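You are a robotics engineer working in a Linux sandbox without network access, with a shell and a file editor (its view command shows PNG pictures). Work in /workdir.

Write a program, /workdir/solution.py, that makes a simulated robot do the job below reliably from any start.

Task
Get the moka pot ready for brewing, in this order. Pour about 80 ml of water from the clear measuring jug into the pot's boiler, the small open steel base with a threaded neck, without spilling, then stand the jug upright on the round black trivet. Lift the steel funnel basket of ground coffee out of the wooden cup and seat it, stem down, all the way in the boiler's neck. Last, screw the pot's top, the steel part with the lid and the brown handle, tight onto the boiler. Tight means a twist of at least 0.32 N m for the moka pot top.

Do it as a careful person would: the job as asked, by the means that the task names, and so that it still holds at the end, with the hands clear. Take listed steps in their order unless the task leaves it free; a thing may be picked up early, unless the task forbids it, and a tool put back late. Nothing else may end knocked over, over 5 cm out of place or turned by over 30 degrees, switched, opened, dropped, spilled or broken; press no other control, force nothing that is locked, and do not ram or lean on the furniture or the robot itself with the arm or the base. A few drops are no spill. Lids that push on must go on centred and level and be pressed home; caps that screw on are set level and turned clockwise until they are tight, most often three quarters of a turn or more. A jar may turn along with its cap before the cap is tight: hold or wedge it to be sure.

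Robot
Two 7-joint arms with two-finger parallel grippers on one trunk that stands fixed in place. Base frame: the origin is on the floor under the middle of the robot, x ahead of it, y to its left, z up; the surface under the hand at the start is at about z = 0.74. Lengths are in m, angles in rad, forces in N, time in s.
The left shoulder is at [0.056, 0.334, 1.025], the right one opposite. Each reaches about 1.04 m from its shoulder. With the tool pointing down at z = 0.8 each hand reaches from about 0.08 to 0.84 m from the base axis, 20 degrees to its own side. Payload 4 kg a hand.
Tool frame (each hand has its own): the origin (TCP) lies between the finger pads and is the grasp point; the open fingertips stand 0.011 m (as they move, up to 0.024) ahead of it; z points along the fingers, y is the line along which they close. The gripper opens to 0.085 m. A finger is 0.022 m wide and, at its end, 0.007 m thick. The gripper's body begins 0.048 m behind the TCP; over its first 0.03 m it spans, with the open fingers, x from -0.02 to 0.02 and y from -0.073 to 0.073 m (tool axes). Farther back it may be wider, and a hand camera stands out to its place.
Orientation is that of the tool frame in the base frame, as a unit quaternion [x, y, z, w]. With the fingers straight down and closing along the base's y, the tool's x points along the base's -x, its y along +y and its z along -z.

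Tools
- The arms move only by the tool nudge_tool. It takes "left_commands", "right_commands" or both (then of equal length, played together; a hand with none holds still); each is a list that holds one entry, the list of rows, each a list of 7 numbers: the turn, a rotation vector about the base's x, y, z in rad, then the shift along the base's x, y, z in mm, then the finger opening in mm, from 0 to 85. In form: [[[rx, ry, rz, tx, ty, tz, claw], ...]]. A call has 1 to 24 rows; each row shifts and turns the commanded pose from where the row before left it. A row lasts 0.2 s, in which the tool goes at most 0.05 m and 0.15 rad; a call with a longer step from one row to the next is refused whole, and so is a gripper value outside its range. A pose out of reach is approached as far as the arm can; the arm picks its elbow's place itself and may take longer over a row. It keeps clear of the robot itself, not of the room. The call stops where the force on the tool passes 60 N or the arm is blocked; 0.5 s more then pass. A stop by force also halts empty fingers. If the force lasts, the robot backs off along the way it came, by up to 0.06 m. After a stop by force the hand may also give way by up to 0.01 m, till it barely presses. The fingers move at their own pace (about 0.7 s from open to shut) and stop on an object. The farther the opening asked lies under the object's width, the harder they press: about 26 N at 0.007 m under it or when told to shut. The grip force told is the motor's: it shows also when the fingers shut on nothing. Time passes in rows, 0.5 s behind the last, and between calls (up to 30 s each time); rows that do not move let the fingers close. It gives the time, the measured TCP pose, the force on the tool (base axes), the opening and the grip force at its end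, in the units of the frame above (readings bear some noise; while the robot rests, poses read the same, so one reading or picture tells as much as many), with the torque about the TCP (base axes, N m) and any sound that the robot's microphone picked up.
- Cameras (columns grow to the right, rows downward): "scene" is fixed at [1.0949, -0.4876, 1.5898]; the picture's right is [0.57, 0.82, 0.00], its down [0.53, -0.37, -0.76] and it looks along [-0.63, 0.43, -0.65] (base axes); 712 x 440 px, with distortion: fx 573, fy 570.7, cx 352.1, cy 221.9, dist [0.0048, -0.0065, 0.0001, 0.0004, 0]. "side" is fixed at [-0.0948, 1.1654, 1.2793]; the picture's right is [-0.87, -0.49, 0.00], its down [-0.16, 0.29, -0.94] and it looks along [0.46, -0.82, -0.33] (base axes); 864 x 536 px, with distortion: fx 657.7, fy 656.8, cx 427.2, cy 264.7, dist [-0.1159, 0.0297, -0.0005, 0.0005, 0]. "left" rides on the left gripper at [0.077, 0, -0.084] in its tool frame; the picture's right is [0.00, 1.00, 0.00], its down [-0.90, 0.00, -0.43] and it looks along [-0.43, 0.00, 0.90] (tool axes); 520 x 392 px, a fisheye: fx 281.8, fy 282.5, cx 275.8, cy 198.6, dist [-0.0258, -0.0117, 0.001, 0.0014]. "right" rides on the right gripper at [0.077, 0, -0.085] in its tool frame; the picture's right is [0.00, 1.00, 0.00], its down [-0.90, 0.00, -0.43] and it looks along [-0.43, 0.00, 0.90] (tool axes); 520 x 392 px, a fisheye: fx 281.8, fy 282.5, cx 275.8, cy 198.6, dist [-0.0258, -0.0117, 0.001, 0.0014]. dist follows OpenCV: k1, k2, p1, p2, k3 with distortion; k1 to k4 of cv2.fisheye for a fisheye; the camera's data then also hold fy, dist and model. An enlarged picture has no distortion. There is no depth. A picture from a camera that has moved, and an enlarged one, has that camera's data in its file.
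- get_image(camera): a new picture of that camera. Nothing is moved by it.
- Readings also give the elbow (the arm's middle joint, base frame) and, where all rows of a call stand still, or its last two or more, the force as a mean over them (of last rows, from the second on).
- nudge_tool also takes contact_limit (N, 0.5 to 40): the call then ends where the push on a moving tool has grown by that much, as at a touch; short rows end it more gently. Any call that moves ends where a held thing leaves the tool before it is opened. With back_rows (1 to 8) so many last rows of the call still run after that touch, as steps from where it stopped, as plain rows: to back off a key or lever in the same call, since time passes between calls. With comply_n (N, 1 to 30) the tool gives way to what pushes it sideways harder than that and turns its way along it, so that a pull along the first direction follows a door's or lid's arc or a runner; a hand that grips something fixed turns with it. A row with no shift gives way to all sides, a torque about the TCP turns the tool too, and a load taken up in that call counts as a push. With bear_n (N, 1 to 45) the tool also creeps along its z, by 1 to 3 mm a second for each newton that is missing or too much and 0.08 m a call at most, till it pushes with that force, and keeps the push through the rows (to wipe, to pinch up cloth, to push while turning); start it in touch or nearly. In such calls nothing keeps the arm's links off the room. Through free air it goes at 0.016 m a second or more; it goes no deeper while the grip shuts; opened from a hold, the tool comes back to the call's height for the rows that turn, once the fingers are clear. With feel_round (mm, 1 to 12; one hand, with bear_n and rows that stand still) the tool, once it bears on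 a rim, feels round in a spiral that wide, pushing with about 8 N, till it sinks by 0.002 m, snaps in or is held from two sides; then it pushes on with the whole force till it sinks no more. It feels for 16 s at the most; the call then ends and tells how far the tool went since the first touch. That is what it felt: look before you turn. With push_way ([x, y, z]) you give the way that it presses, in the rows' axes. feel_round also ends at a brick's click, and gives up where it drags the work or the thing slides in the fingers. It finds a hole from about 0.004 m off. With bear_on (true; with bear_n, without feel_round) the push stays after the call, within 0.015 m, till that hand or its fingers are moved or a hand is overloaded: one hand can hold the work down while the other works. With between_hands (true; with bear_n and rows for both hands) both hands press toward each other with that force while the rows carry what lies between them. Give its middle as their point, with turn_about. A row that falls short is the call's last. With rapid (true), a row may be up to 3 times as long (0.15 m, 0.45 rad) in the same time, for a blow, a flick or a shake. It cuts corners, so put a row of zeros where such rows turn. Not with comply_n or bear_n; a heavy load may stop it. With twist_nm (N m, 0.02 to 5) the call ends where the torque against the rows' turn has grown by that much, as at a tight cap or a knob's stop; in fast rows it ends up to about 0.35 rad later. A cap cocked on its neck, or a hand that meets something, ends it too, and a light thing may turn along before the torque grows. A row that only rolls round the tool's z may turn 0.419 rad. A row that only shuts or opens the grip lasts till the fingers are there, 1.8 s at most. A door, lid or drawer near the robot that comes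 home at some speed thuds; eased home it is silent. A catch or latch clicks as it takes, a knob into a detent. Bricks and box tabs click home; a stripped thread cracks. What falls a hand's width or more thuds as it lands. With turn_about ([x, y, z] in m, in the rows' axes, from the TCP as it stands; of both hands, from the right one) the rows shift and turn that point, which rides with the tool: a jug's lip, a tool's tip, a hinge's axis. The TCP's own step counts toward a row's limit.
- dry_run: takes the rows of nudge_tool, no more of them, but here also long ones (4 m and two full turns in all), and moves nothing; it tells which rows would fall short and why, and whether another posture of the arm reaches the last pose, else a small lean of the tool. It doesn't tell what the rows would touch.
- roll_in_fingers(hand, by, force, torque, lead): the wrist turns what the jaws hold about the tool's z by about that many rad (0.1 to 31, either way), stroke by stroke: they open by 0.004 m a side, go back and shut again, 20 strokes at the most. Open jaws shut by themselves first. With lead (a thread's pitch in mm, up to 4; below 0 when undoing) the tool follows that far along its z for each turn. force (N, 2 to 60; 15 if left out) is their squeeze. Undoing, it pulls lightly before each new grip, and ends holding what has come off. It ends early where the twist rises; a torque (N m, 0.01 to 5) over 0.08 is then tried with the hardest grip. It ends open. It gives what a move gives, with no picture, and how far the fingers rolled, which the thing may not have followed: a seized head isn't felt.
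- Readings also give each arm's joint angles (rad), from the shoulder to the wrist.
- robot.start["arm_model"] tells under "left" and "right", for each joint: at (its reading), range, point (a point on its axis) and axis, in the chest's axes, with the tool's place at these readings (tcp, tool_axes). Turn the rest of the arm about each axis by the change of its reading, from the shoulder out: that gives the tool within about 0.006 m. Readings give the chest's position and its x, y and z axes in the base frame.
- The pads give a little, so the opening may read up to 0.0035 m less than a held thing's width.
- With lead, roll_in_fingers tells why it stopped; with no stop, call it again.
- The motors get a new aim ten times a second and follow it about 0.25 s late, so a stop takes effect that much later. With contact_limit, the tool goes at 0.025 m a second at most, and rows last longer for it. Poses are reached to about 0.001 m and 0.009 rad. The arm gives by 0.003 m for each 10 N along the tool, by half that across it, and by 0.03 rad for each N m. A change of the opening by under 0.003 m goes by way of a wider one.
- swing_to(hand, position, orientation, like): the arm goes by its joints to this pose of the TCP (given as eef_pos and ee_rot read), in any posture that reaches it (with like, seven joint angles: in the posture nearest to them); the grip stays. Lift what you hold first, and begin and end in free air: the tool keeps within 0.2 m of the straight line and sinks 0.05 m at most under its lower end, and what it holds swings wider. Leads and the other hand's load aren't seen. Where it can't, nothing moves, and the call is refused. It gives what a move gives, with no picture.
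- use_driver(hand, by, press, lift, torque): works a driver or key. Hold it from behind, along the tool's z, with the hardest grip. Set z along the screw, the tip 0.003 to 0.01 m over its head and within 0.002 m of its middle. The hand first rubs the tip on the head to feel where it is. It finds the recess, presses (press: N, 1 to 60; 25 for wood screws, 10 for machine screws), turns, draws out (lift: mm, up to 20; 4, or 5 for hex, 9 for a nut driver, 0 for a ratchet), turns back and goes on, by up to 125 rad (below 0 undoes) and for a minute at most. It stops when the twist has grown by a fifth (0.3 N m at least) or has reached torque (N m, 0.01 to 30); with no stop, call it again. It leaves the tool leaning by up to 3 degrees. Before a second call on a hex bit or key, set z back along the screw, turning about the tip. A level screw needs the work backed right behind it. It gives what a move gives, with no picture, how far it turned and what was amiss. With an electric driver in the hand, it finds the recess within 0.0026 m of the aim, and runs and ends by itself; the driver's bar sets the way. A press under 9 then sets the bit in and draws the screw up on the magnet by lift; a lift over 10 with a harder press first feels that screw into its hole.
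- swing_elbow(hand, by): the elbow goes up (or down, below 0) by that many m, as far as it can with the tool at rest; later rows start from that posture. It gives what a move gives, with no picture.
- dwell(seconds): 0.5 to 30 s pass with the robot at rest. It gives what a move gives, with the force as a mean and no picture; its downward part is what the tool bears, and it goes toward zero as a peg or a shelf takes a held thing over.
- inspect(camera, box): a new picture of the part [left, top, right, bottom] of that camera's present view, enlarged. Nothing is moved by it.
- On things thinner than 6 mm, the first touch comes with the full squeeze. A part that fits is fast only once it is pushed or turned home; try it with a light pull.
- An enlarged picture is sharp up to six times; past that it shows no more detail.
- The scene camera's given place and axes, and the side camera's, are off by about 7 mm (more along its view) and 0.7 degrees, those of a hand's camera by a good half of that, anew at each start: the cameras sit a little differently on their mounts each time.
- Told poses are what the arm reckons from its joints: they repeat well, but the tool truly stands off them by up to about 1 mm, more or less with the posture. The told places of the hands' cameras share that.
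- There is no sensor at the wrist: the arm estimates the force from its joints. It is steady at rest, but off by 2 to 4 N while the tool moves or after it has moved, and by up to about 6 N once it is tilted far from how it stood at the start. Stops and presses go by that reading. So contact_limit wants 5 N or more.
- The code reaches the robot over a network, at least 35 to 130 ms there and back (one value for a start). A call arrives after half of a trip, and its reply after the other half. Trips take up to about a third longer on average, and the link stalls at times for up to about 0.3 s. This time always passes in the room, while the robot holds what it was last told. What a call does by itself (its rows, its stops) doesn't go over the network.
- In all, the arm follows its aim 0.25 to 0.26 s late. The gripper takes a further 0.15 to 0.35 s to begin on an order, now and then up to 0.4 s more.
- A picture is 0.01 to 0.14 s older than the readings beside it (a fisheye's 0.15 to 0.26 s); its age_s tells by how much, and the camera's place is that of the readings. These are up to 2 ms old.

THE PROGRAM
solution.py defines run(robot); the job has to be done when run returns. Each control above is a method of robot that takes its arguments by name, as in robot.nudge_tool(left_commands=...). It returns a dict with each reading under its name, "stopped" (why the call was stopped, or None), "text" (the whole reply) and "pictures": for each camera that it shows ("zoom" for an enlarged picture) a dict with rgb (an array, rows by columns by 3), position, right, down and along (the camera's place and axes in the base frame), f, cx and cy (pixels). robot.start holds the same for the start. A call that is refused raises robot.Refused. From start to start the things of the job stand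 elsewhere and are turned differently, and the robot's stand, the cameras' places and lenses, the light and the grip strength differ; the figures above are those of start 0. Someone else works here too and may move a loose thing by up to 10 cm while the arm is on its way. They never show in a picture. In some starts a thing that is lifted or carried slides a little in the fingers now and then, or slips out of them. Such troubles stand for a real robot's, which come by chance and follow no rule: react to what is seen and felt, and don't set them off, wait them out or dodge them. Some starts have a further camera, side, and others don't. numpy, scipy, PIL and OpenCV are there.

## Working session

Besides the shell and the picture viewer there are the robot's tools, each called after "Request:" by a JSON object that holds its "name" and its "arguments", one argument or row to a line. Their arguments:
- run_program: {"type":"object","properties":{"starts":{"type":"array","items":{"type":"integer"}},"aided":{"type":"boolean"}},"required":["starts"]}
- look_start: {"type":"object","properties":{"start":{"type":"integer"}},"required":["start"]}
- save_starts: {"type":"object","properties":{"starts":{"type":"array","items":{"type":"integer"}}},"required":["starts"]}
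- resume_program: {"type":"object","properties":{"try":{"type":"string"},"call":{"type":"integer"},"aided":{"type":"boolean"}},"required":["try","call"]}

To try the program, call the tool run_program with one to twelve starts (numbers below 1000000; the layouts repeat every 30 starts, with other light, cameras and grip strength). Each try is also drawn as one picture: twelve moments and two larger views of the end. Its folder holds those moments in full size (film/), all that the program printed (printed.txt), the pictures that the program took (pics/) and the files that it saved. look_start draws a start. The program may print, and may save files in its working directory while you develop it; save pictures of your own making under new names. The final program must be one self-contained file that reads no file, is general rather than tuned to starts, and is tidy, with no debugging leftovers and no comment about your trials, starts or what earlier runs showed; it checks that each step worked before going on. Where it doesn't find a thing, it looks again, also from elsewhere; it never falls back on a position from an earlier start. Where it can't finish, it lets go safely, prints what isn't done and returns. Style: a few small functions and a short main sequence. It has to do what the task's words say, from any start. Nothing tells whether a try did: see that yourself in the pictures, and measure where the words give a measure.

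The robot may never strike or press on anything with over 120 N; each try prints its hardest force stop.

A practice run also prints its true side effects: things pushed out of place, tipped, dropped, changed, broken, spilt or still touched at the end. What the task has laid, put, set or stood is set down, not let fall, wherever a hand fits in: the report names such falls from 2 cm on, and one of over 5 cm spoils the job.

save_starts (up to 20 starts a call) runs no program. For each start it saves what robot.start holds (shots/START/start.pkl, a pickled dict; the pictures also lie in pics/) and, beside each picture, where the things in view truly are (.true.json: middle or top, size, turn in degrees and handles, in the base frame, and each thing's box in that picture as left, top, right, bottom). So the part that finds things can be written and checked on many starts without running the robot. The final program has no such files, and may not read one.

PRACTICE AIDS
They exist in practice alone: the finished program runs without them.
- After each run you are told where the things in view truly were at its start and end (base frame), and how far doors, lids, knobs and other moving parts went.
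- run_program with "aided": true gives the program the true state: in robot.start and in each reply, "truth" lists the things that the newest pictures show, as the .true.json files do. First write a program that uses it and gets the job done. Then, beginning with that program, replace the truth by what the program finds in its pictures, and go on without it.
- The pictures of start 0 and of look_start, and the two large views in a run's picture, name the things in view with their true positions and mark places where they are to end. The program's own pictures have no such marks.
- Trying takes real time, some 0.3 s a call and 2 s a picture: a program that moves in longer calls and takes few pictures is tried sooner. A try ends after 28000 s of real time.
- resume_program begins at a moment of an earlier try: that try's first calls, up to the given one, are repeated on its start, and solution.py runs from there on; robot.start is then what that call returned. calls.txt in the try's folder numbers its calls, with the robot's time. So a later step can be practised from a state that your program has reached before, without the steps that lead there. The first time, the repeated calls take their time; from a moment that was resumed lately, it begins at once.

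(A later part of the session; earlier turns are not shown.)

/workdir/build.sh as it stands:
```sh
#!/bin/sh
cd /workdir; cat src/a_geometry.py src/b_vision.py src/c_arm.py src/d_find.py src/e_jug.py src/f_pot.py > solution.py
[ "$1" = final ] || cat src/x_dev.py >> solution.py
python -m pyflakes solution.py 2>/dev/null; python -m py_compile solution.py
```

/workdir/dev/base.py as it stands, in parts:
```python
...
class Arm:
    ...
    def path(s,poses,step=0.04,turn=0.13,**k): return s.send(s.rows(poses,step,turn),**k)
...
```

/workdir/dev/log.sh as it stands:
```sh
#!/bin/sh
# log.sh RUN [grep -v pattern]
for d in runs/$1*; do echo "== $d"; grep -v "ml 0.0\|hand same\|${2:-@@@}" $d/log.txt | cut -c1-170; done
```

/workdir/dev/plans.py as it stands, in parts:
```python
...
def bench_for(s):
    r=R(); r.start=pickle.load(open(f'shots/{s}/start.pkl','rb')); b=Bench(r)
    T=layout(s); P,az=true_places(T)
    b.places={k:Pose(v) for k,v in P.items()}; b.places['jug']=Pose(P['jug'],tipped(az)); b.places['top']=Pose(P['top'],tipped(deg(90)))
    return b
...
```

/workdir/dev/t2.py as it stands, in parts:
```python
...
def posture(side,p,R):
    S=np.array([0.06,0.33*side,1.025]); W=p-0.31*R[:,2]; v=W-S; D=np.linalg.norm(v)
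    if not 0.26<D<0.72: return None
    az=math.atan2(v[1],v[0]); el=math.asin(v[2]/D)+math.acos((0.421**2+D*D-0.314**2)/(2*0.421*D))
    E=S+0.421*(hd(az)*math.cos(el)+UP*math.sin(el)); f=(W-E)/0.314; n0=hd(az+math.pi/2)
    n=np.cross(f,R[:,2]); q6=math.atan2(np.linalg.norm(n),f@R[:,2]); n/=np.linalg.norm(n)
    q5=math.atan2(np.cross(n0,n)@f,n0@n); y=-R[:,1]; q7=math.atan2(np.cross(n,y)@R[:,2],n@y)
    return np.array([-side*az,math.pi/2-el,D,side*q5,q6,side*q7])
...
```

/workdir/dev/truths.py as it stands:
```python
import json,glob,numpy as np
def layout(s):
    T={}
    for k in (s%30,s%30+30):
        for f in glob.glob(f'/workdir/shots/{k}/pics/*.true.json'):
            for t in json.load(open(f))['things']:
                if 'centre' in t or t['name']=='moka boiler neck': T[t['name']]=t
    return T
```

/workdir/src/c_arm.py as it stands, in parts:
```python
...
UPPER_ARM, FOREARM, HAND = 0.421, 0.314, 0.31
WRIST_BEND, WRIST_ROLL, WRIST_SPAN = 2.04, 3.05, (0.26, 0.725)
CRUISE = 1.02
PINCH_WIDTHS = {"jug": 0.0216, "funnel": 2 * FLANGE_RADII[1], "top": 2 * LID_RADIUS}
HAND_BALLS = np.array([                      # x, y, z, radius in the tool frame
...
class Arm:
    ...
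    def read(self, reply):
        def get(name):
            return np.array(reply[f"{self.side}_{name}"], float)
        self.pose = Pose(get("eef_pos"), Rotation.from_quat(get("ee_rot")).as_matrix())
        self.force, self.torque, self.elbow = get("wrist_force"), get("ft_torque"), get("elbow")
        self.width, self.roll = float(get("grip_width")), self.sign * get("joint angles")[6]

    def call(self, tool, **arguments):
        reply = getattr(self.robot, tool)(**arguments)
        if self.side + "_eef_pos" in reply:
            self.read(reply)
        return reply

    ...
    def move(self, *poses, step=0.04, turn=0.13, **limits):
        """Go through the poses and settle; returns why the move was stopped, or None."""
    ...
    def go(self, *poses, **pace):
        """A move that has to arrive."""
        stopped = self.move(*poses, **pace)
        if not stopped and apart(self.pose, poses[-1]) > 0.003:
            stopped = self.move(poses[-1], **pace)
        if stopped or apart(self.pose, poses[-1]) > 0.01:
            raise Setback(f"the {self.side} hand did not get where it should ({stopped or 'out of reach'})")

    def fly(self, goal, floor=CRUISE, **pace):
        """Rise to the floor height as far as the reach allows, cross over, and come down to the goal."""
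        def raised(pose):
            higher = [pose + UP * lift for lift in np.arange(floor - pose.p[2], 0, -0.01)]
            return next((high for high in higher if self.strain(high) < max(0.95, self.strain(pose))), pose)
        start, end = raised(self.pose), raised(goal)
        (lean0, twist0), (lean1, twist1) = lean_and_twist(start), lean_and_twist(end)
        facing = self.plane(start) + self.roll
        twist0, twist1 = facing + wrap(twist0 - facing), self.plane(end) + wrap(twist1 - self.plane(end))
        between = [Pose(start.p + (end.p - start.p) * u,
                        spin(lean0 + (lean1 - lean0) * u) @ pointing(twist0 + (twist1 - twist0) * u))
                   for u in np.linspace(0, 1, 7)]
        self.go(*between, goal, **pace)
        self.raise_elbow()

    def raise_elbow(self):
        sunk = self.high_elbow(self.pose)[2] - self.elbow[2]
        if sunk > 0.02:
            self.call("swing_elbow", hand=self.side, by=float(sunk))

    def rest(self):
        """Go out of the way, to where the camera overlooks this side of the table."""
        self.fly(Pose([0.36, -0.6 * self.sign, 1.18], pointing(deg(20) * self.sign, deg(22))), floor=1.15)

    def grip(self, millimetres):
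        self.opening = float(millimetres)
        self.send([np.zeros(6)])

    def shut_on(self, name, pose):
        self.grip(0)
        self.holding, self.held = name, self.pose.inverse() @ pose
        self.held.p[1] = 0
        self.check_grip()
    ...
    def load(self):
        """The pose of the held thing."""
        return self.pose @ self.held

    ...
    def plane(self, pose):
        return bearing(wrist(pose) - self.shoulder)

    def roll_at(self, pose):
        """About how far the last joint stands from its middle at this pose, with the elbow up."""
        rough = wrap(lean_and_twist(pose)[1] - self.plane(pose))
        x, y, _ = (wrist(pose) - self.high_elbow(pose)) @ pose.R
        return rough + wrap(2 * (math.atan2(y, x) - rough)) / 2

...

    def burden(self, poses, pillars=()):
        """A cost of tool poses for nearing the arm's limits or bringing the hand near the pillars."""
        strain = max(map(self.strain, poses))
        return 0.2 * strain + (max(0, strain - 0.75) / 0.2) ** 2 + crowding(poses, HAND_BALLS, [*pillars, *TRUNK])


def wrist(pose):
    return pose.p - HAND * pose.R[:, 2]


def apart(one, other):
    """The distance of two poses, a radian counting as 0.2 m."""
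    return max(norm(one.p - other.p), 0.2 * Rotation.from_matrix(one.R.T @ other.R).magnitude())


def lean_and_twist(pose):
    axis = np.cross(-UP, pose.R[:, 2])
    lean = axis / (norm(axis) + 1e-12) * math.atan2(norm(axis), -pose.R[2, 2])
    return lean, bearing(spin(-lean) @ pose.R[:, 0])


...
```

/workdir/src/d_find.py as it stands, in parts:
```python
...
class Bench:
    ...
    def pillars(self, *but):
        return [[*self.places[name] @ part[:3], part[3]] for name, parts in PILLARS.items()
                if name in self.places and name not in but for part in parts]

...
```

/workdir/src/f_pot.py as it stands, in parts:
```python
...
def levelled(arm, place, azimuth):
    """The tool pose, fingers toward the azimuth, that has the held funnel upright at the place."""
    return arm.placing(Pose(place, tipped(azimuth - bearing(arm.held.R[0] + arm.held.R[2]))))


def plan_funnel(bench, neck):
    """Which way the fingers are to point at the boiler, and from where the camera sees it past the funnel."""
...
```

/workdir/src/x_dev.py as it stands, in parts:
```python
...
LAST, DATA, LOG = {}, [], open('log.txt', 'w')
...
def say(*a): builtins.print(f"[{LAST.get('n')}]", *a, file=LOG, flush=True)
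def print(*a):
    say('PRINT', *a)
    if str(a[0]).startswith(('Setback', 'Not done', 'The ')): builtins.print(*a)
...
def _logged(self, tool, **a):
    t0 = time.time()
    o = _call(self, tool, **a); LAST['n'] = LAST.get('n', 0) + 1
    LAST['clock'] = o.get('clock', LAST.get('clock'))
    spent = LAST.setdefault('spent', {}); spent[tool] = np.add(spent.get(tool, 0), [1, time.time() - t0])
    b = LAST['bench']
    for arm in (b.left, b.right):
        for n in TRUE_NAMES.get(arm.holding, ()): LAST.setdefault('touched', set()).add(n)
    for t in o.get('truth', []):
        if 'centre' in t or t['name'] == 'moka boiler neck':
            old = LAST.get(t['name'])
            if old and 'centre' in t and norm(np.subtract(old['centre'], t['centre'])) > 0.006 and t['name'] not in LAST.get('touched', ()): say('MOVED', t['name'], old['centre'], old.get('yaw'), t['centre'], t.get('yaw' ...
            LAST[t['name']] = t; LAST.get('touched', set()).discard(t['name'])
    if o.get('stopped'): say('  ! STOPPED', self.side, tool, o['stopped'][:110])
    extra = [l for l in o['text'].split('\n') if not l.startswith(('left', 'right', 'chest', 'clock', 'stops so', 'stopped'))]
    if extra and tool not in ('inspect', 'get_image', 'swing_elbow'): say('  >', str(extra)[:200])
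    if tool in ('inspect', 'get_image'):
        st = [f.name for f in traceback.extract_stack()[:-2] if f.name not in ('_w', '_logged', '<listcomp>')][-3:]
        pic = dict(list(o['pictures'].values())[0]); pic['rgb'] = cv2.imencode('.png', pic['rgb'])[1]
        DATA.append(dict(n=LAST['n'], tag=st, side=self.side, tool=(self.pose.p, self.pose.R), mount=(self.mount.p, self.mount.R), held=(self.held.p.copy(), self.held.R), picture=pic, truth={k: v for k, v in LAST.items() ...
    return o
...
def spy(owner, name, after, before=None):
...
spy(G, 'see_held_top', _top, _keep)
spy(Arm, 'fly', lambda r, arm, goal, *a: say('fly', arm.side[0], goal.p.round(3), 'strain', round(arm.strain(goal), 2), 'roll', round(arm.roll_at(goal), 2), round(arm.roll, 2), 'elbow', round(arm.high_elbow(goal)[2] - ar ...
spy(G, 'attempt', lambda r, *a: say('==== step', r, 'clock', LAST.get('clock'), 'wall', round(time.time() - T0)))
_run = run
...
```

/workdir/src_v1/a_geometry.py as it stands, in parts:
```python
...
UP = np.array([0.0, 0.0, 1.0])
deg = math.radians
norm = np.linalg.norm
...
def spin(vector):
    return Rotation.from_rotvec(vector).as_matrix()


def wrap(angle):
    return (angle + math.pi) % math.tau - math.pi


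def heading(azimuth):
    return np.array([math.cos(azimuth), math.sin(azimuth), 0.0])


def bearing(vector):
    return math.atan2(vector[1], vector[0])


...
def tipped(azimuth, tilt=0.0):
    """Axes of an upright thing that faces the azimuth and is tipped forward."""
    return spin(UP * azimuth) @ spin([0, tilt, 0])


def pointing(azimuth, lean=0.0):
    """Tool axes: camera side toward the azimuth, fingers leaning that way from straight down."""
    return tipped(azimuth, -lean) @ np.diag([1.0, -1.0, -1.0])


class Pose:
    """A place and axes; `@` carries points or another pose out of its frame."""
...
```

```bash
cd /workdir; ls runs/021_start4 runs/021_start4/pics | head -40; python - <<'EOF'
import pickle, numpy as np
np.set_printoptions(precision=3,suppress=True,linewidth=200)
s=pickle.load(open('shots/4/start.pkl','rb'))
for side in ('left','right'):
    m=s['arm_model'][side]
    print(side, m.keys() if isinstance(m,dict) else type(m))
    print(m)
EOF
grep -h "fly" runs/020*/log.txt | head -40
```

```text
runs/021_start4:
calls.txt
data.pkl
film
film.png
log.txt
pics
printed.txt
solution.py

runs/021_start4/pics:
000_left.json
000_left.png
000_right.json
000_right.png
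000_scene.json
000_scene.png
000_side.json
000_side.png
004_right.json
004_right.png
005_zoom.json
005_zoom.png
006_zoom.json
006_zoom.png
007_zoom.json
007_zoom.png
011_left.json
011_left.png
012_zoom.json
012_zoom.png
015_left.json
015_left.png
016_zoom.json
016_zoom.png
025_zoom.json
025_zoom.png
035_zoom.json
035_zoom.png
046_zoom.json
left dict_keys(['at', 'range', 'point', 'axis', 'slides', 'tcp', 'tool_axes'])
{'at': [0.53704, 0.44139, 0.98035, 1.50465, -0.36861, 1.3912, -2.67699], 'range': [[-3.05433, 3.05433], [-2.19911, 2.19911], [-3.05433, 3.05433], [0.03491, 2.53073], [-3.05433, 3.05433], [-2.04204, 2.04204], [-3.05433, 3.05433]], 'point': [[0.06, 0.33, -0.1284], [0.0628, 0.3346, 0.0], [0.1432, 0.2941, 0.1902], [0.2227, 0.2426, 0.3782], [0.4084, 0.329, 0.3389], [0.5017, 0.3755, 0.3201], [0.5019, 0.3755, 0.1526]], 'axis': [[0.0, 0.0, -1.0], [0.5116, 0.8592, 0.0], [0.367, -0.2186, 0.9042], [-0.3604, 0.8627, 0.3548], [0.8799, 0.4407, -0.1776], [-0.4478, 0.8941, 0.0002], [0.0009, 0.0007, -1.0]], 'slides': [False, False, False, False, False, False, False], 'tcp': [0.5021, 0.3756, 0.0106], 'tool_axes': [[-1.0, 0.0003, -0.0009], [0.0003, 1.0, 0.0007], [0.0009, 0.0007, -1.0]]}
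right dict_keys(['at', 'range', 'point', 'axis', 'slides', 'tcp', 'tool_axes'])
{'at': [0.11833, 0.36198, -0.53582, 1.48056, 0.18675, 1.34949, 2.47121], 'range': [[-3.05433, 3.05433], [-2.19911, 2.19911], [-3.05433, 3.05433], [0.03491, 2.53073], [-3.05433, 3.05433], [-2.04204, 2.04204], [-3.05433, 3.05433]], 'point': [[0.06, -0.33, -0.1284], [0.0606, -0.3353, 0.0], [0.1354, -0.3329, 0.1967], [0.2057, -0.319, 0.3946], [0.3619, -0.1882, 0.3501], [0.443, -0.1242, 0.3269], [0.443, -0.124, 0.1595]], 'axis': [[0.0, 0.0, 1.0], [-0.118, 0.993, 0.0], [-0.3517, -0.0418, -0.9352], [-0.5756, 0.7975, 0.1808], [-0.767, -0.6032, 0.219], [-0.6182, 0.786, -0.0003], [-0.0007, -0.0001, 1.0]], 'slides': [False, False, False, False, False, False, False], 'tcp': [0.4431, -0.124, 0.0174], 'tool_axes': [[-1.0, 0.0038, -0.0006], [0.0038, 1.0, 0.0001], [0.0007, 0.0001, -1.0]]}
[2] fly r [ 0.29  -0.28   1.193] strain 0.71 roll -0.43 0.01 elbow 0.01
[8] fly l [0.29  0.26  1.193] strain 0.72 roll 0.56 0.91 elbow 0.013
[11] fly l [0.599 0.16  1.188] strain 0.55 roll 0.43 0.22 elbow 0.006
[14] fly r [ 0.36 -0.6   1.18] strain 0.77 roll 1.35 1.47 elbow 0.002
[16] fly l [0.259 0.137 0.965] strain 0.54 roll -1.65 -1.66 elbow 0.0
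[18] fly l [0.203 0.143 1.096] strain 0.56 roll -0.85 -0.71 elbow 0.004
[20] fly l [0.365 0.158 0.96 ] strain 0.41 roll -0.28 -0.39 elbow -0.0
[22] fly l [0.27  0.242 1.084] strain 0.62 roll 0.76 0.91 elbow 0.004
[24] fly l [0.363 0.061 0.976] strain 0.58 roll 1.78 1.81 elbow -0.0
[26] fly l [0.303 0.087 1.004] strain 0.5 roll 0.8 0.86 elbow -0.0
[30] fly l [0.36 0.6  1.18] strain 0.77 roll -1.35 -1.18 elbow 0.006
[31] fly r [ 0.267 -0.001  0.958] strain 0.56 roll -1.7 -1.88 elbow 0.005
[33] fly r [ 0.256 -0.049  1.091] strain 0.46 roll -1.19 -0.89 elbow 0.008
[35] fly r [0.216 0.082 0.952] strain 0.37 roll -0.26 -0.73 elbow 0.006
[37] fly r [ 0.162 -0.034  1.068] strain 0.51 roll 0.94 1.25 elbow 0.006
[39] fly r [0.329 0.139 0.972] strain 0.56 roll 1.72 1.37 elbow 0.018
[41] fly r [0.284 0.021 0.994] strain 0.39 roll 0.8 0.76 elbow 0.001
[44] fly r [ 0.361 -0.138  1.045] strain 0.49 roll -1.05 -1.22 elbow 0.001
[46] fly r [ 0.304 -0.132  0.923] strain 0.53 roll -0.7 -0.75 elbow 0.003
[53] fly r [ 0.357 -0.213  0.98 ] strain 0.65 roll 1.99 2.4 elbow 0.011
[61] fly l [0.318 0.268 0.996] strain 0.74 roll -2.25 -2.63 elbow 0.004
[63] fly r [ 0.362 -0.174  0.982] strain 0.63 roll 1.92 2.28 elbow 0.003
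[158] fly l [0.36 0.6  1.18] strain 0.77 roll -1.35 -1.34 elbow 0.001
[161] fly r [0.274 0.286 1.045] strain 0.11 roll -0.02 0.06 elbow -0.001
[164] fly r [0.308 0.38  0.955] strain 0.24 roll -0.01 0.06 elbow -0.002
[172] fly r [0.717 0.079 0.935] strain 0.17 roll 0.26 0.12 elbow 0.008
[184] fly r [ 0.34  -0.048  0.889] strain 0.61 roll 1.73 2.8 elbow 0.033
[194] fly r [ 0.529 -0.146  0.952] strain 0.42 roll 1.28 1.16 elbow 0.001
[203] fly r [0.389 0.109 0.916] strain 0.88 roll 2.67 2.52 elbow 0.003
[213] fly r [0.389 0.112 0.916] strain 0.88 roll 2.67 2.51 elbow 0.004
[223] fly r [0.388 0.112 0.916] strain 0.88 roll 2.67 2.51 elbow 0.002
[233] fly r [0.388 0.111 0.916] strain 0.88 roll 2.67 2.52 elbow 0.003
[3] fly r [ 0.29  -0.28   1.193] strain 0.71 roll -0.43 -0.15 elbow 0.006
[10] fly l [0.29  0.26  1.193] strain 0.72 roll 0.56 0.08 elbow 0.012
[13] fly l [0.599 0.16  1.188] strain 0.55 roll 0.43 0.67 elbow 0.007
[16] fly r [ 0.36 -0.6   1.18] strain 0.77 roll 1.35 1.55 elbow 0.006
[19] fly l [0.273 0.026 0.971] strain 0.6 roll -1.67 -1.45 elbow 0.006
[21] fly l [0.209 0.029 1.1  ] strain 0.5 roll -0.84 -1.04 elbow 0.006
[23] fly l [0.386 0.065 0.94 ] strain 0.4 roll -0.42 -0.55 elbow 0.001
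[25] fly l [0.328 0.185 1.05 ] strain 0.57 roll 0.41 0.3 elbow 0.001
```

```bash
cd /workdir; python - <<'EOF'
p='src/c_arm.py'; s=open(p).read()
old=s[s.index("    def fly(self"):s.index("    def rest(self")]
new='''    def fly(self, goal, floor=CRUISE, **pace):
        """Rise to the floor height as far as the reach allows, cross over, and come down to the goal."""
        def raised(pose):
            higher = [pose + UP * lift for lift in np.arange(floor - pose.p[2], 0, -0.01)]
            return next((high for high in higher if self.strain(high) < max(0.95, self.strain(pose))), pose)
        start, end = raised(self.pose), raised(goal)
        if not self.holding and min(start.p[2], end.p[2]) > SWING_FLOOR and self.swing(start, end):
            return self.go(goal, **pace) if apart(self.pose, goal) > 0.003 else None
        (lean0, twist0), (lean1, twist1) = lean_and_twist(start), lean_and_twist(end)
        facing = self.plane(start) + self.roll
        twist0, twist1 = facing + wrap(twist0 - facing), self.plane(end) + wrap(twist1 - self.plane(end))
        between = [Pose(start.p + (end.p - start.p) * u,
                        spin(lean0 + (lean1 - lean0) * u) @ pointing(twist0 + (twist1 - twist0) * u))
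                   for u in np.linspace(0, 1, 7)]
        self.go(*between, goal, **pace)
        sunk = self.shoulder[2] + UPPER_ARM * math.cos(self.posture(goal)[1]) - self.elbow[2]
        if sunk > 0.02:
            self.call("swing_elbow", hand=self.side, by=float(sunk))

    def swing(self, start, end):
        """Cross by the joints, which leaves the elbow up; says whether the robot would."""
        if apart(self.pose, start) > 0.003:
            self.move(start)
        like = self.posture(end) * np.resize([self.sign, 1], 7)
        try:
            self.call("swing_to", hand=self.side, position=end.p.tolist(), like=like.tolist(),
                      orientation=Rotation.from_matrix(end.R).as_quat().tolist())
        except self.robot.Refused:
            return False
        return True

'''
s=s.replace(old,new)
old=s[s.index("    def roll_at(self"):s.index("    def burden(self")]
new='''    def posture(self, pose):
        """The joint angles, counted as the right arm's are, that give a tool pose with the elbow up."""
        span = wrist(pose) - self.shoulder
        elbow = math.acos(np.clip((span @ span - UPPER_ARM ** 2 - FOREARM ** 2) / (2 * UPPER_ARM * FOREARM), -1, 1))
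        shoulder = (math.acos(span[2] / norm(span))
                    - math.atan2(FOREARM * math.sin(elbow), UPPER_ARM + FOREARM * math.cos(elbow)))
        hand = tipped(bearing(span), shoulder + elbow).T @ pose.R
        rough = wrap(lean_and_twist(pose)[1] - bearing(span))
        side = math.copysign(1, math.cos(bearing(hand[2]) - rough))
        return np.array([bearing(span), shoulder, 0, elbow, -bearing(side * hand[:, 2]),
                         side * math.acos(np.clip(hand[2, 2], -1, 1)), rough + wrap(bearing(side * hand[2]) - rough)])

    def roll_at(self, pose):
        return self.posture(pose)[6]

    def strain(self, pose):
        """How near a tool pose comes to the arm's limits, with the elbow up: 1 is at them."""
        bend, roll = np.abs(self.posture(pose)[5:])
        span = norm(wrist(pose) - self.shoulder)
        return max(bend / WRIST_BEND, roll / WRIST_ROLL, abs(2 * span - sum(WRIST_SPAN)) / np.ptp(WRIST_SPAN))

'''
s=s.replace(old,new)
s=s.replace("CRUISE = 1.02\n","CRUISE, SWING_FLOOR = 1.02, 0.975\n")
open(p,'w').write(s)
p='src/x_dev.py'; s=open(p).read()
old=s[s.index("spy(Arm, 'fly'"):s.index("spy(G, 'attempt'")]
s=s.replace(old,'''spy(Arm, 'fly', lambda r, arm, goal, *a: say('fly', arm.side[0], goal.p.round(3), 'strain', round(arm.strain(goal), 2), arm.posture(goal).round(1), (LAST['joints' + arm.side] * np.resize([arm.sign, 1], 7)).round(1), 't', LAST['clock']))
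spy(Arm, 'swing', lambda r, arm, *a: r or say('SWING REFUSED'))
''')
s=s.replace("    b = LAST['bench']\n","    b = LAST['bench']\n    if self.side + '_joint angles' in o: LAST['joints' + self.side] = np.array(o[self.side + '_joint angles'])\n")
open(p,'w').write(s)
EOF
./build.sh
```

```text
(no output)
```

Request:
{"name": "run_program", "arguments": {
  "starts": [4],
  "aided": true
}}

```text
start 4: the program ran to its end; ended at 308 s after 192 calls; force stops 0; side effects: none; picture: runs/022_start4/film.png
truly, at the start (base frame, m): measuring jug middle [0.378, -0.146, 0.812], turned 171.0 degrees; moka boiler middle [0.32, 0.078, 0.771], turned 41.0 degrees; trivet top [0.317, 0.404, 0.754], turned 149.0 degrees; coffee funnel basket middle [0.742, 0.104, 0.8], turned -33.0 degrees; moka boiler neck top [0.318, 0.076, 0.746], turned 168.0 degrees; moka pot lid middle [0.53, -0.15, 0.836], turned to -0.0 degrees (shut 0.0, open 112.0); moka pot top middle [0.53, -0.131, 0.787], turned -90.0 degrees; jar lid middle [0.731, 0.208, 0.863], turned 8.0 degrees; trivet middle [0.317, 0.404, 0.747], turned 149.0 degrees; steel measuring spoon middle [0.537, -0.332, 0.743], turned 75.0 degrees; coffee bean jar middle [0.731, 0.208, 0.805], turned 8.0 degrees; tall tumbler middle [0.71, -0.31, 0.798], turned -90.0 degrees; wooden grounds cup middle [0.737, 0.101, 0.778], turned -70.0 degrees
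truly, at the end (base frame, m): measuring jug middle [0.31, 0.388, 0.827], turned -114.0 degrees; moka boiler middle [0.32, 0.078, 0.771], turned 41.0 degrees; trivet top [0.317, 0.404, 0.754], turned 149.0 degrees; coffee funnel basket middle [0.741, 0.104, 0.8], turned -33.0 degrees; moka boiler neck top [0.318, 0.076, 0.746], turned 168.0 degrees; frother switch middle [0.525, -0.56, 0.769], slid to 0.0 (shut 0.0, open 0.008)
truly, parts that move: moka pot lid turns from 0 (shut) to 112 (open) degrees: -0 at the start, -0 to -0 on the way, -0 at the end; frother switch slides from 0 (shut) to 8 (open) mm: 0 at the start, 0 to 0 on the way, 0 at the end; frother whisk turns from 0 (shut) to 360 (open) degrees: -0 at the start, -0 to -0 on the way, -0 at the end; mill crank turns from 0 (shut) to 360 (open) degrees: -0 at the start, -0 to -0 on the way, -0 at the end
The boiler holds about 83 ml of water.
Setback: the right hand did not get where it should (out of reach)
Setback: the right hand did not get where it should (out of reach)
Setback: the right hand did not get where it should (out of reach)
Setback: the right hand did not get where it should (out of reach)
Setback: the right hand did not get where it should (out of reach)
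Not done: seating the funnel, setting the top on, screwing the top tight
```

```bash
cd /workdir; dev/log.sh 022
```

```text
== runs/022_start4
[2] fly r [ 0.29  -0.28   1.193] strain 0.71 [ 0.4 -0.4  0.   1.8  0.2  1.5 -0.4] [ 0.4 -0.4  0.   1.8  0.2  1.5 -0.4] t 10.4
[4] confirm r boiler True [0.71] err [-1.1  6.5 -0. ] 0 [0.317 0.082]
[5] confirm r jug True [0.65, 0.82, 0.86] err [-0.7  5.8 -0.9] -9 [ 0.392 -0.142]
[6] confirm r top True [0.85, 0.78] err [-1.2  4.  -0. ] 96 [ 0.529 -0.146]
[7] fly l [0.29  0.26  1.193] strain 0.72 [-0.6 -0.4  0.   1.8 -0.2  1.5  0.5] [-0.5 -0.4  0.   1.8 -0.2  1.5  0.5] t 19.1
[9] confirm l trivet True [0.86] err [2.4 2.  0. ] 0 [0.319 0.406]
[10] fly l [0.599 0.16  1.188] strain 0.55 [-0.4  0.2  0.   1.3 -0.2  1.1  0.5] [-0.4  0.2  0.   1.3 -0.2  1.1  0.5] t 22.3
[12] confirm l funnel True [0.59, 0.87] err [2.5 0.8 1. ] 0 [0.75  0.108]
[13] fly l [0.36 0.6  1.18] strain 0.77 [ 1.   0.1  0.   1.4  0.4  1.6 -1.3] [ 1.   0.1 -0.   1.4  0.4  1.6 -1.4] t 29.2
[14] fly r [ 0.36 -0.6   1.18] strain 0.77 [-1.   0.1  0.   1.4 -0.4  1.6  1.3] [-1.   0.1  0.1  1.4 -0.4  1.6  1.4] t 35.0
[16] fly l [0.259 0.136 0.965] strain 0.53 [-0.9  0.1  0.   2.1 -0.1  1.1 -1.6] [-0.8  0.1  0.   2.1 -0.1  1.1 -1.6] t 41.4
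[19] fly l [0.203 0.142 1.096] strain 0.56 [-1.  -0.5  0.   2.1 -0.1  1.1 -0.8] [-1.  -0.5 -0.   2.2 -0.1  1.1 -0.8] t 45.5
[22] fly l [0.365 0.158 0.96 ] strain 0.41 [-0.5  0.1  0.   2.   0.   0.8 -0.3] [-0.5  0.1 -0.1  2.1  0.1  0.8 -0.3] t 48.9
[25] fly l [0.27  0.242 1.084] strain 0.62 [-0.5 -0.3  0.   2.  -0.   1.3  0.8] [-0.5 -0.3 -0.   2.  -0.   1.3  0.8] t 53.8
[28] fly l [0.407 0.037 0.953] strain 0.59 [-0.7  0.5  0.   1.5  0.1  1.2  1.6] [-0.6  0.5  0.   1.5  0.1  1.2  1.6] t 58.0
[31] fly l [0.302 0.086 1.004] strain 0.5 [-0.9  0.1  0.   1.9 -0.1  1.   0.9] [-0.8  0.1  0.1  1.9 -0.1  1.   0.9] t 62.0
[32] mount [-1.6  4.8  0.5] [ 0.04  0.23 -0.05] 0.6
[33] confirm l boiler True [0.89, 0.75, 0.72] err [-0.9  0.7 -0. ] 0 [0.317 0.077]
[35] fly l [0.36 0.6  1.18] strain 0.77 [ 1.   0.1  0.   1.4  0.4  1.6 -1.3] [ 1.   0.1 -0.   1.4  0.4  1.6 -1.3] t 70.8
[35] ==== step True clock 70.8 wall 78
[37] fly r [ 0.267 -0.     0.958] strain 0.54 [ 1.   0.3  0.   1.8 -0.1  1.  -1.7] [ 0.9  0.3 -0.1  1.9 -0.1  1.  -1.7] t 81.1
[40] fly r [ 0.255 -0.049  1.091] strain 0.46 [ 1.1 -0.3  0.   2.1  0.2  0.8 -1.3] [ 1.  -0.3 -0.   2.1  0.1  0.8 -1.2] t 84.3
[43] fly r [0.216 0.082 0.952] strain 0.37 [ 1.3  0.2  0.   2.   0.2  0.6 -0.4] [ 1.3  0.2 -0.   2.   0.2  0.6 -0.4] t 88.6
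[46] fly r [ 0.162 -0.034  1.068] strain 0.51 [ 1.1 -0.2  0.   2.  -0.1  1.   1. ] [ 1.1 -0.2 -0.   2.  -0.1  1.   1. ] t 94.3
[49] fly r [0.329 0.139 0.972] strain 0.56 [1.1 0.5 0.  1.4 0.  1.  1.7] [ 1.   0.5 -0.   1.5  0.   1.   1.7] t 98.2
[52] fly r [0.284 0.021 0.994] strain 0.39 [ 0.9  0.1  0.   2.  -0.1  0.7  0.9] [ 1.   0.1  0.   2.  -0.1  0.7  0.9] t 102.4
[53] mount [4.2 0.2 2. ] [ 0.3   0.11 -0.23] 0.6
[54] confirm r boiler True [0.83, 0.81, 0.75] err [-0.3 -0.3 -0. ] 0 [0.318 0.076]
[56] fly r [ 0.36 -0.6   1.18] strain 0.77 [-1.   0.1  0.   1.4 -0.4  1.6  1.3] [-0.9  0.1  0.1  1.4 -0.4  1.6  1.4] t 109.8
[56] ==== step True clock 109.8 wall 121
[57] fly r [ 0.36  -0.137  1.044] strain 0.49 [ 0.9 -0.   0.   2.   0.5  1.  -1.3] [ 0.7 -0.  -0.1  2.   0.4  1.  -1.3] t 118.5
[58] confirm r jug True [0.75, 0.74, 0.92] err [-0.4  0.6 -1.3] -10 [ 0.392 -0.148]
[59] fly r [ 0.304 -0.133  0.923] strain 0.53 [ 0.5  0.3  0.   1.9 -0.2  1.1 -0.6] [ 0.6  0.3  0.1  2.  -0.2  1.1 -0.5] t 122.0
[68] fly r [ 0.407 -0.268  0.978] strain 0.85 [-0.3  0.7  0.   1.6 -0.6  1.7  2.6] [-0.3  0.7 -0.   1.6 -0.6  1.7  2.6] t 144.6
[69] confirm r jug True [0.52, 0.63, 0.7] err [ 1.  -0.9  0.5] 123 [ 0.359 -0.183]
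[76] fly l [0.384 0.257 0.996] strain 0.86 [ 0.4  0.6  0.   1.8  0.7  1.7 -2.6] [ 0.5  0.6  0.   1.8  0.7  1.6 -2.6] t 159.7
[77] fly r [ 0.356 -0.142  0.958] strain 0.79 [-0.1  0.3  0.   2.1 -0.9  1.1  2.4] [-0.3  0.4 -0.3  2.1 -0.8  1.   2.3] t 164.1
[79] confirm l boiler True [0.72] err [-0.4  3.  -0. ] 0 [0.318 0.079]
[83] jug in hand NEW 1 0.68 sag 0.3 [-4.1 -0.2  2.6] tilt 48.0 true 49 lip err [-1.9  1.9 -0.4] used [-1.9  1.9 -0.4]
[91] jug in hand NEW 1 0.7 sag 0.3 [-3.8 -3.1  2.1] tilt 51.0 true 52 lip err [0.8 2.6 0.1] used [0.8 2.6 0.1]
[99] jug in hand NEW 1 0.68 sag 0.2 [-3.3  1.5  1.4] tilt 53.6 true 55 lip err [-0.6  3.1  1.3] used [-0.6  3.1  1.3]
[103] jug in hand NEW 1 0.66 sag 0.2 [-4.6  2.4  2.3] tilt 55.6 true 57 lip err [-2.8  2.5  0.6] used [-2.8  2.5  0.6]
[113]   ml 19.1 0.66 t 187.1
[115]   ml 33.6 0.66 t 188.2
[117]   ml 29.1 0.66 t 189.4
[122]   ml 49.9 0.64 t 192.7
[124]   ml 58.1 0.64 t 193.8
[126]   ml 63.6 0.61 t 195.0
[128]   ml 65.4 0.62 t 196.2
[130] jug in hand NEW 1 0.62 sag 0.5 [-3.5  4.6  1.6] tilt 61.9 true 63 lip err [-8.5  1.4  0.1] used [-8.5  1.4  0.1]
[133]   ml 75.4 0.58 t 199.5
[135]   ml 82.6 0.71 t 203.5
[135] PRINT The boiler holds about 83 ml of water.
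[135] ==== step True clock 203.5 wall 467
[137] fly l [0.36 0.6  1.18] strain 0.77 [ 1.   0.1  0.   1.4  0.4  1.6 -1.3] [ 1.   0.1 -0.1  1.4  0.4  1.6 -1.4] t 208.8
[138] confirm l trivet True [0.78] err [-1.7  0.5  0. ] 0 [0.315 0.404]
[140] fly r [0.268 0.289 1.045] strain 0.14 [ 1.3  0.4  0.   1.7  0.3  0.3 -0.3] [ 1.4  0.4  0.1  1.7  0.1  0.3 -0.2] t 215.4
[142] confirm l trivet True [0.8] err [-1.9  0.4  0. ] 0 [0.315 0.404]
[143] fly r [0.303 0.383 0.955] strain 0.28 [ 1.3  0.7  0.   1.4  0.3  0.2 -0.4] [ 1.3  0.7  0.1  1.5  0.1  0.2 -0.2] t 219.3
[150] confirm r jug True [0.53, 0.82, 0.86] err [-1.7 -0.6 -0.1] 67 [0.314 0.401]
[150] ==== step True clock 233.3 wall 516
[153] fly r [0.716 0.078 0.931] strain 0.19 [ 0.5  0.8  0.   1.6  0.7 -0.3 -0.6] [ 0.6  0.8  0.2  1.6  0.9 -0.4 -0.8] t 240.6
[154] confirm r funnel True [0.53, 0.81] err [-2.2 -2.   3.6] -1 [0.745 0.105]
[156] confirm r jar True [0.66] err [-3.  -8.4  0. ] 0 [0.728 0.2  ]
[157] fly r [0.739 0.096 0.863] strain 0.37 [ 0.4  1.   0.   1.3  1.3 -0.5 -1. ] [ 0.4  1.   0.1  1.4  1.3 -0.6 -1. ] t 243.9
[161] funnel in hand 0.77 [-5.7 -0.3 17.1] [ 0.931 -0.033 -0.365] tilt 10.8 true 12 err [-1.6 -2.3  0.5]
[164] PRINT Setback: the right hand did not get where it should (out of reach)
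[168] PRINT Setback: the right hand did not get where it should (out of reach)
[172] PRINT Setback: the right hand did not get where it should (out of reach)
[176] PRINT Setback: the right hand did not get where it should (out of reach)
[180] PRINT Setback: the right hand did not get where it should (out of reach)
[182] ==== step False clock 275.0 wall 592
[183] fly l [0.36 0.6  1.18] strain 0.77 [ 1.   0.1  0.   1.4  0.4  1.6 -1.3] [ 1.   0.1 -0.1  1.4  0.4  1.6 -1.4] t 275.9
[183] ==== step True clock 275.9 wall 593
[186] fly r [0.739 0.095 0.914] strain 0.6 [ 0.4  0.9  0.   1.3 -1.6  0.5  1.8] [ 0.6  0.9  0.4  1.4  1.3 -0.7 -1.3] t 285.3
[192] fly r [ 0.36 -0.6   1.18] strain 0.77 [-1.   0.1  0.   1.4 -0.4  1.6  1.3] [-1.   0.1  0.   1.4 -0.4  1.6  1.4] t 307.7
[192] ==== step True clock 307.7 wall 638
[192] PRINT Not done: seating the funnel, setting the top on, screwing the top tight
[192] spent {'nudge_tool': array([ 85.    , 300.8051]), 'swing_to': array([ 26.    , 108.7542]), 'get_image': array([4.    , 6.3484]), 'inspect': array([ 69.    , 148.419
```

```bash
cd /workdir; sed -n 158,172p runs/022_start4/calls.txt; cat > dev/t1.py <<'EOF'
import sys; sys.path.insert(0,'dev')
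from plans import *
from show import load
D=load('runs/022_start4'); d=[x for x in D if x['n']==161][0]
b=bench_for(4); arm=b.right
arm.pose=Pose(*d['tool']); 
arm.held=Pose([-0.0057,-0.0003,0.0171], d['held'][1]); arm.holding='funnel'
print(arm.held.R, arm.pose.p, arm.pose.R, arm.posture(arm.pose))
b.places['jug']=Pose([0.314,0.401,0.754],tipped(deg(67)))
az,look=plan_funnel(b,b.places['boiler'])
print(math.degrees(az),look.p,look.R,arm.posture(look),arm.strain(look))
for a in np.radians(np.arange(-180,180,20)):
    p=levelled(arm, b.places['boiler'].p + 0.075 * UP - 0.14 * heading(a), a)
    print(round(math.degrees(a)), p.p, arm.posture(p), round(arm.strain(p),2), round(arm.burden([p],b.pillars('boiler','funnel')),2), wrist(p))
EOF
python dev/t1.py
```

```text
158 245.7 s nudge_tool
159 247.3 s nudge_tool
160 249.9 s nudge_tool
161 249.9 s inspect
162 258.2 s nudge_tool
163 258.9 s nudge_tool
164 259.7 s nudge_tool
165 260.4 s nudge_tool
166 261.4 s nudge_tool
167 262.3 s nudge_tool
168 263.1 s nudge_tool
169 263.8 s nudge_tool
170 264.8 s nudge_tool
171 265.7 s nudge_tool
172 266.5 s nudge_tool
[[ 0.209  0.289  0.934]
 [ 0.81  -0.587  0.   ]
 [ 0.548  0.756 -0.357]] [0.743 0.098 0.913] [[ 0.377  0.801  0.465]
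 [ 0.373 -0.591  0.715]
 [ 0.848 -0.096 -0.522]] [ 0.369  0.938  0.     1.32  -1.643  0.524  1.901]
90.0 [ 0.318 -0.078  0.889] [[-0.     1.     0.   ]
 [ 0.357 -0.     0.934]
 [ 0.934  0.    -0.357]] [-0.127  0.824  0.     2.46   1.642 -1.191  0.152] 0.9760691314831443
-180 [0.472 0.076 0.889] [ 0.527  1.601  0.     0.    -0.888  2.492  2.162] 1.39 10.63 [0.761 0.076 1.   ]
-160 [0.463 0.129 0.889] [ 0.692  1.599  0.     0.    -0.688  2.625  2.395] 1.67 21.63 [0.735 0.228 1.   ]
-140 [0.436 0.175 0.889] [ 0.858  1.598  0.     0.    -0.37   2.719  2.744] 1.84 29.93 [0.658 0.361 1.   ]
-120 [0.395 0.209 0.889] [ 1.024  1.597  0.     0.     0.057  2.749 -3.081] 1.88 32.43 [0.54 0.46 1.  ]
-100 [0.344 0.228 0.889] [ 1.19   1.598  0.     0.     0.464  2.7   -2.642] 1.81 37.45 [0.395 0.513 1.   ]
-80 [0.291 0.228 0.889] [ 1.356  1.599  0.     0.     0.748  2.594 -2.326] 1.61 33.88 [0.241 0.513 1.   ]
-60 [0.241 0.209 0.889] [ 1.52   1.602  0.     0.     0.926  2.454 -2.116] 1.3 25.81 [0.096 0.46  1.   ]
-40 [0.2   0.175 0.889] [ 1.682  1.339  0.     0.63   0.828  2.077 -2.327] 1.02 32.24 [-0.022  0.361  1.   ]
-20 [0.173 0.128 0.889] [ 1.84   1.063  0.     1.327  0.872  1.68  -2.547] 0.84 0.7 [-0.099  0.227  1.   ]
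0 [0.164 0.076 0.889] [ 1.988  0.89   0.     1.856  1.053  1.386 -2.775] 0.91 17.33 [-0.125  0.076  1.   ]
20 [0.173 0.023 0.889] [ 2.111  0.814  0.     2.344  1.386  1.202 -3.159] 1.04 30.69 [-0.099 -0.076  1.   ]
40 [ 0.2   -0.023  0.889] [ 2.127  1.101  0.     2.856 -1.208 -1.421 -0.816] 1.48 16.16 [-0.022 -0.209  1.   ]
60 [ 0.241 -0.057  0.889] [ 0.567  2.048  0.     3.142  1.716 -2.691  1.916] 1.89 68.63 [ 0.096 -0.308  1.   ]
80 [ 0.292 -0.076  0.889] [-0.144  0.934  0.     2.71   1.362 -1.267  0.529] 1.31 7.99 [ 0.241 -0.361  1.   ]
100 [ 0.345 -0.076  0.889] [-0.079  0.819  0.     2.218 -1.281  1.234  3.035] 0.99 1.7 [ 0.395 -0.361  1.   ]
120 [ 0.395 -0.057  0.889] [ 0.054  0.928  0.     1.724 -0.995  1.454  2.706] 0.89 1.45 [ 0.54  -0.308  1.   ]
140 [ 0.436 -0.023  0.889] [ 0.205  1.122  0.     1.172 -0.845  1.77   2.497] 0.87 2.95 [ 0.658 -0.209  1.   ]
160 [0.463 0.024 0.889] [ 0.364  1.476  0.     0.302 -0.89   2.237  2.19 ] 1.1 3.22 [ 0.735 -0.075  1.   ]
```

View /workdir/runs/022_start4/film.png

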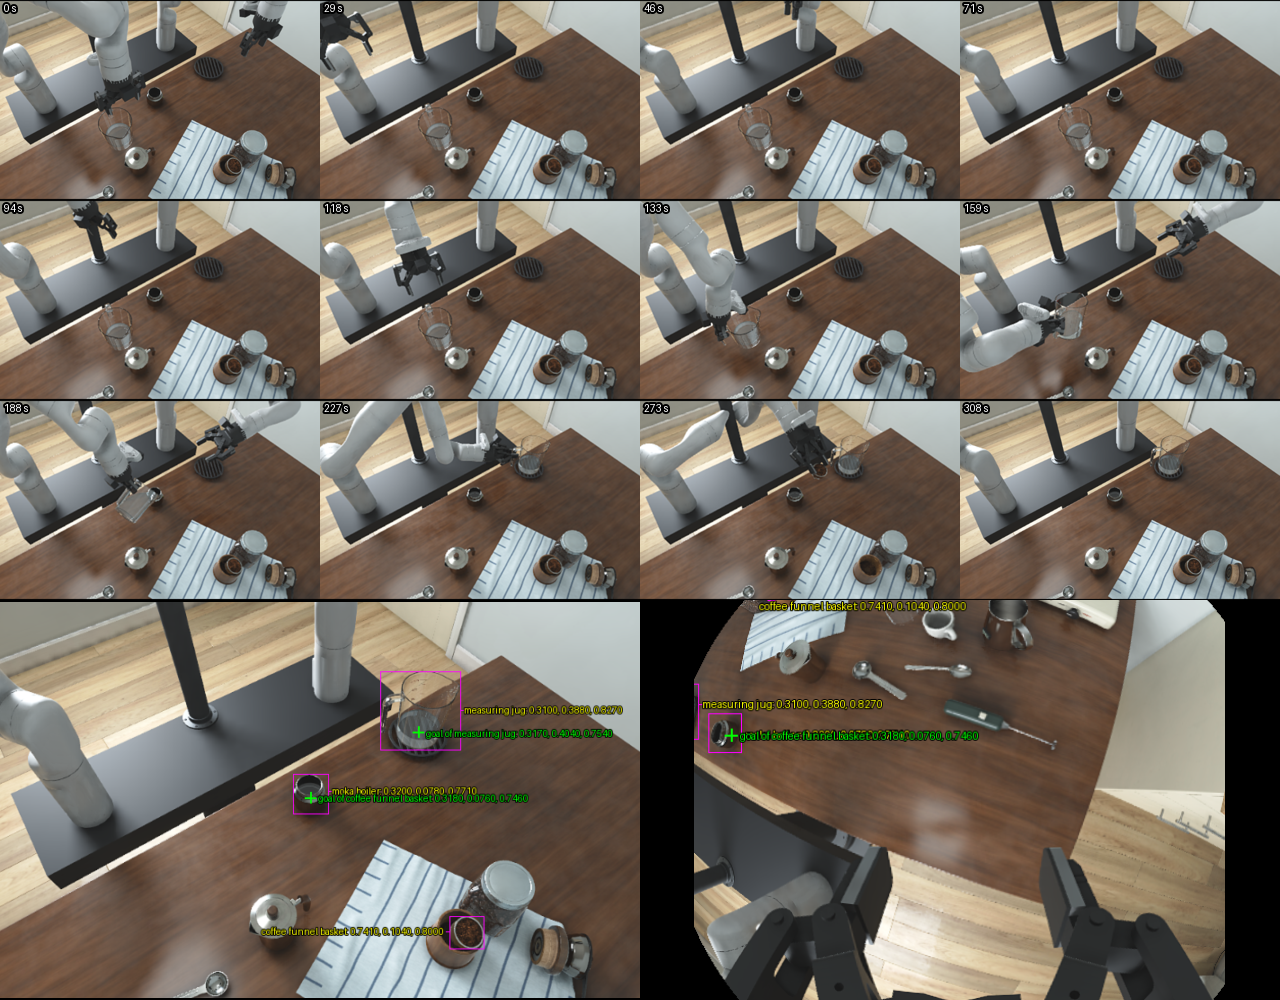

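```bash
cd /workdir; cat > solution.py <<'EOF'
def run(robot):
    import time
    for rows in ([[0,0,0,-100,0,100,0]]*2, [[0,0,0,100,0,0,0]]*6, [[0,0,0.5,0,0,0,0]]*12, [[0,0,0,0,0,100,0],[0,0,-0.7,-290,30,0,0],[0,0,-0.7,-290,30,0,0],[0,0,0,0,0,-100,0]]):
        t=time.time()
        r = robot.dry_run(right_commands=[rows])
        print({k:(v if k!='pictures' else None) for k,v in r.items() if k!='truth'}, round(time.time()-t,1))
    raise SystemExit
EOF
```

```text
(no output)
```

Request:
{"name": "resume_program", "arguments": {
  "try": "022_start4",
  "call": 160
}}

```text
start 4: the program ran to its end; ended at 250 s after 4 calls; force stops 0; side effects: moka basket is still touched; picture: runs/023_start4/film.png
truly, at the start (base frame, m): measuring jug middle [0.378, -0.146, 0.812], turned 171.0 degrees; moka boiler middle [0.32, 0.078, 0.771], turned 41.0 degrees; trivet top [0.317, 0.404, 0.754], turned 149.0 degrees; coffee funnel basket middle [0.742, 0.104, 0.8], turned -33.0 degrees; moka boiler neck top [0.318, 0.076, 0.746], turned 168.0 degrees; moka pot lid middle [0.53, -0.15, 0.836], turned to -0.0 degrees (shut 0.0, open 112.0); moka pot top middle [0.53, -0.131, 0.787], turned -90.0 degrees; jar lid middle [0.731, 0.208, 0.863], turned 8.0 degrees; trivet middle [0.317, 0.404, 0.747], turned 149.0 degrees; steel measuring spoon middle [0.537, -0.332, 0.743], turned 75.0 degrees; coffee bean jar middle [0.731, 0.208, 0.805], turned 8.0 degrees; tall tumbler middle [0.71, -0.31, 0.798], turned -90.0 degrees; wooden grounds cup middle [0.737, 0.101, 0.778], turned -70.0 degrees
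truly, at the end (base frame, m): measuring jug middle [0.31, 0.388, 0.827], turned -114.0 degrees; moka boiler middle [0.32, 0.078, 0.771], turned 41.0 degrees; trivet top [0.317, 0.404, 0.754], turned 149.0 degrees; coffee funnel basket middle [0.746, 0.107, 0.87], turned -33.0 degrees; moka boiler neck top [0.318, 0.076, 0.746], turned 168.0 degrees; jar lid middle [0.731, 0.208, 0.863], turned 8.0 degrees; wooden grounds cup middle [0.737, 0.101, 0.778], turned -70.0 degrees; coffee bean jar middle [0.731, 0.208, 0.805], turned 8.0 degrees; striped tea towel middle [0.784, 0.079, 0.741], its own corners [[0.493, 0.147, 0.741], [0.64, -0.181, 0.741], [1.084, 0.022, 0.741], [0.8, 0.202, 0.741]], 92% lying open; coffee mill head middle [0.864, 0.233, 0.784], turned 130.0 degrees; mill crank middle [0.955, 0.216, 0.76], turned to -0.0 degrees (shut 0.0, open 360.0); moka pot lid middle [0.53, -0.15, 0.836], turned to -0.0 degrees (shut 0.0, open 112.0); moka pot top middle [0.53, -0.131, 0.787], turned -90.0 degrees; lid middle [1.03, -0.16, 0.873], turned -102.0 degrees; chocolate syrup bottle middle [1.03, -0.16, 0.809], turned -102.0 degrees; tall tumbler middle [0.71, -0.31, 0.798], turned -90.0 degrees
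truly, parts that move: moka pot lid turns from 0 (shut) to 112 (open) degrees: -0 at the start, -0 to -0 on the way, -0 at the end; frother switch slides from 0 (shut) to 8 (open) mm: 0 at the start, 0 to 0 on the way, 0 at the end; frother whisk turns from 0 (shut) to 360 (open) degrees: -0 at the start, -0 to -0 on the way, -0 at the end; mill crank turns from 0 (shut) to 360 (open) degrees: -0 at the start, -0 to -0 on the way, -0 at the end
{'stopped': None, 'text': 'every row is in reach', 'every row is in reach': '', 'pictures': None} 0.2
{'stopped': None, 'text': 'right hand would fall short: row 2, 3, 4, 5, 6 (row 2: joint 4 at its end (1 is at the shoulder); short by 0.036 m and 0.0 rad; no clear posture reaches the last pose from here)', 'right hand would fall short': 'row 2, 3, 4, 5, 6 (row 2: joint 4 at its end (1 is at the shoulder); short by 0.036 m and 0.0 rad; no clear posture reaches the last pose from here)', 'pictures': None} 0.7
{'stopped': None, 'text': 'right hand would fall short: row 2, 3, 4, 5, 6, 7, 8, 9, 10 (row 2: joint 4 at its end (1 is at the shoulder); short by 0.001 m and 0.297 rad; another posture of the arm reaches the last pose)', 'right hand would fall short': 'row 2, 3, 4, 5, 6, 7, 8, 9, 10 (row 2: joint 4 at its end (1 is at the shoulder); short by 0.001 m and 0.297 rad; another posture of the arm reaches the last pose)', 'pictures': None} 1.4
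{'stopped': None, 'text': 'every row is in reach', 'every row is in reach': '', 'pictures': None} 0.8
```

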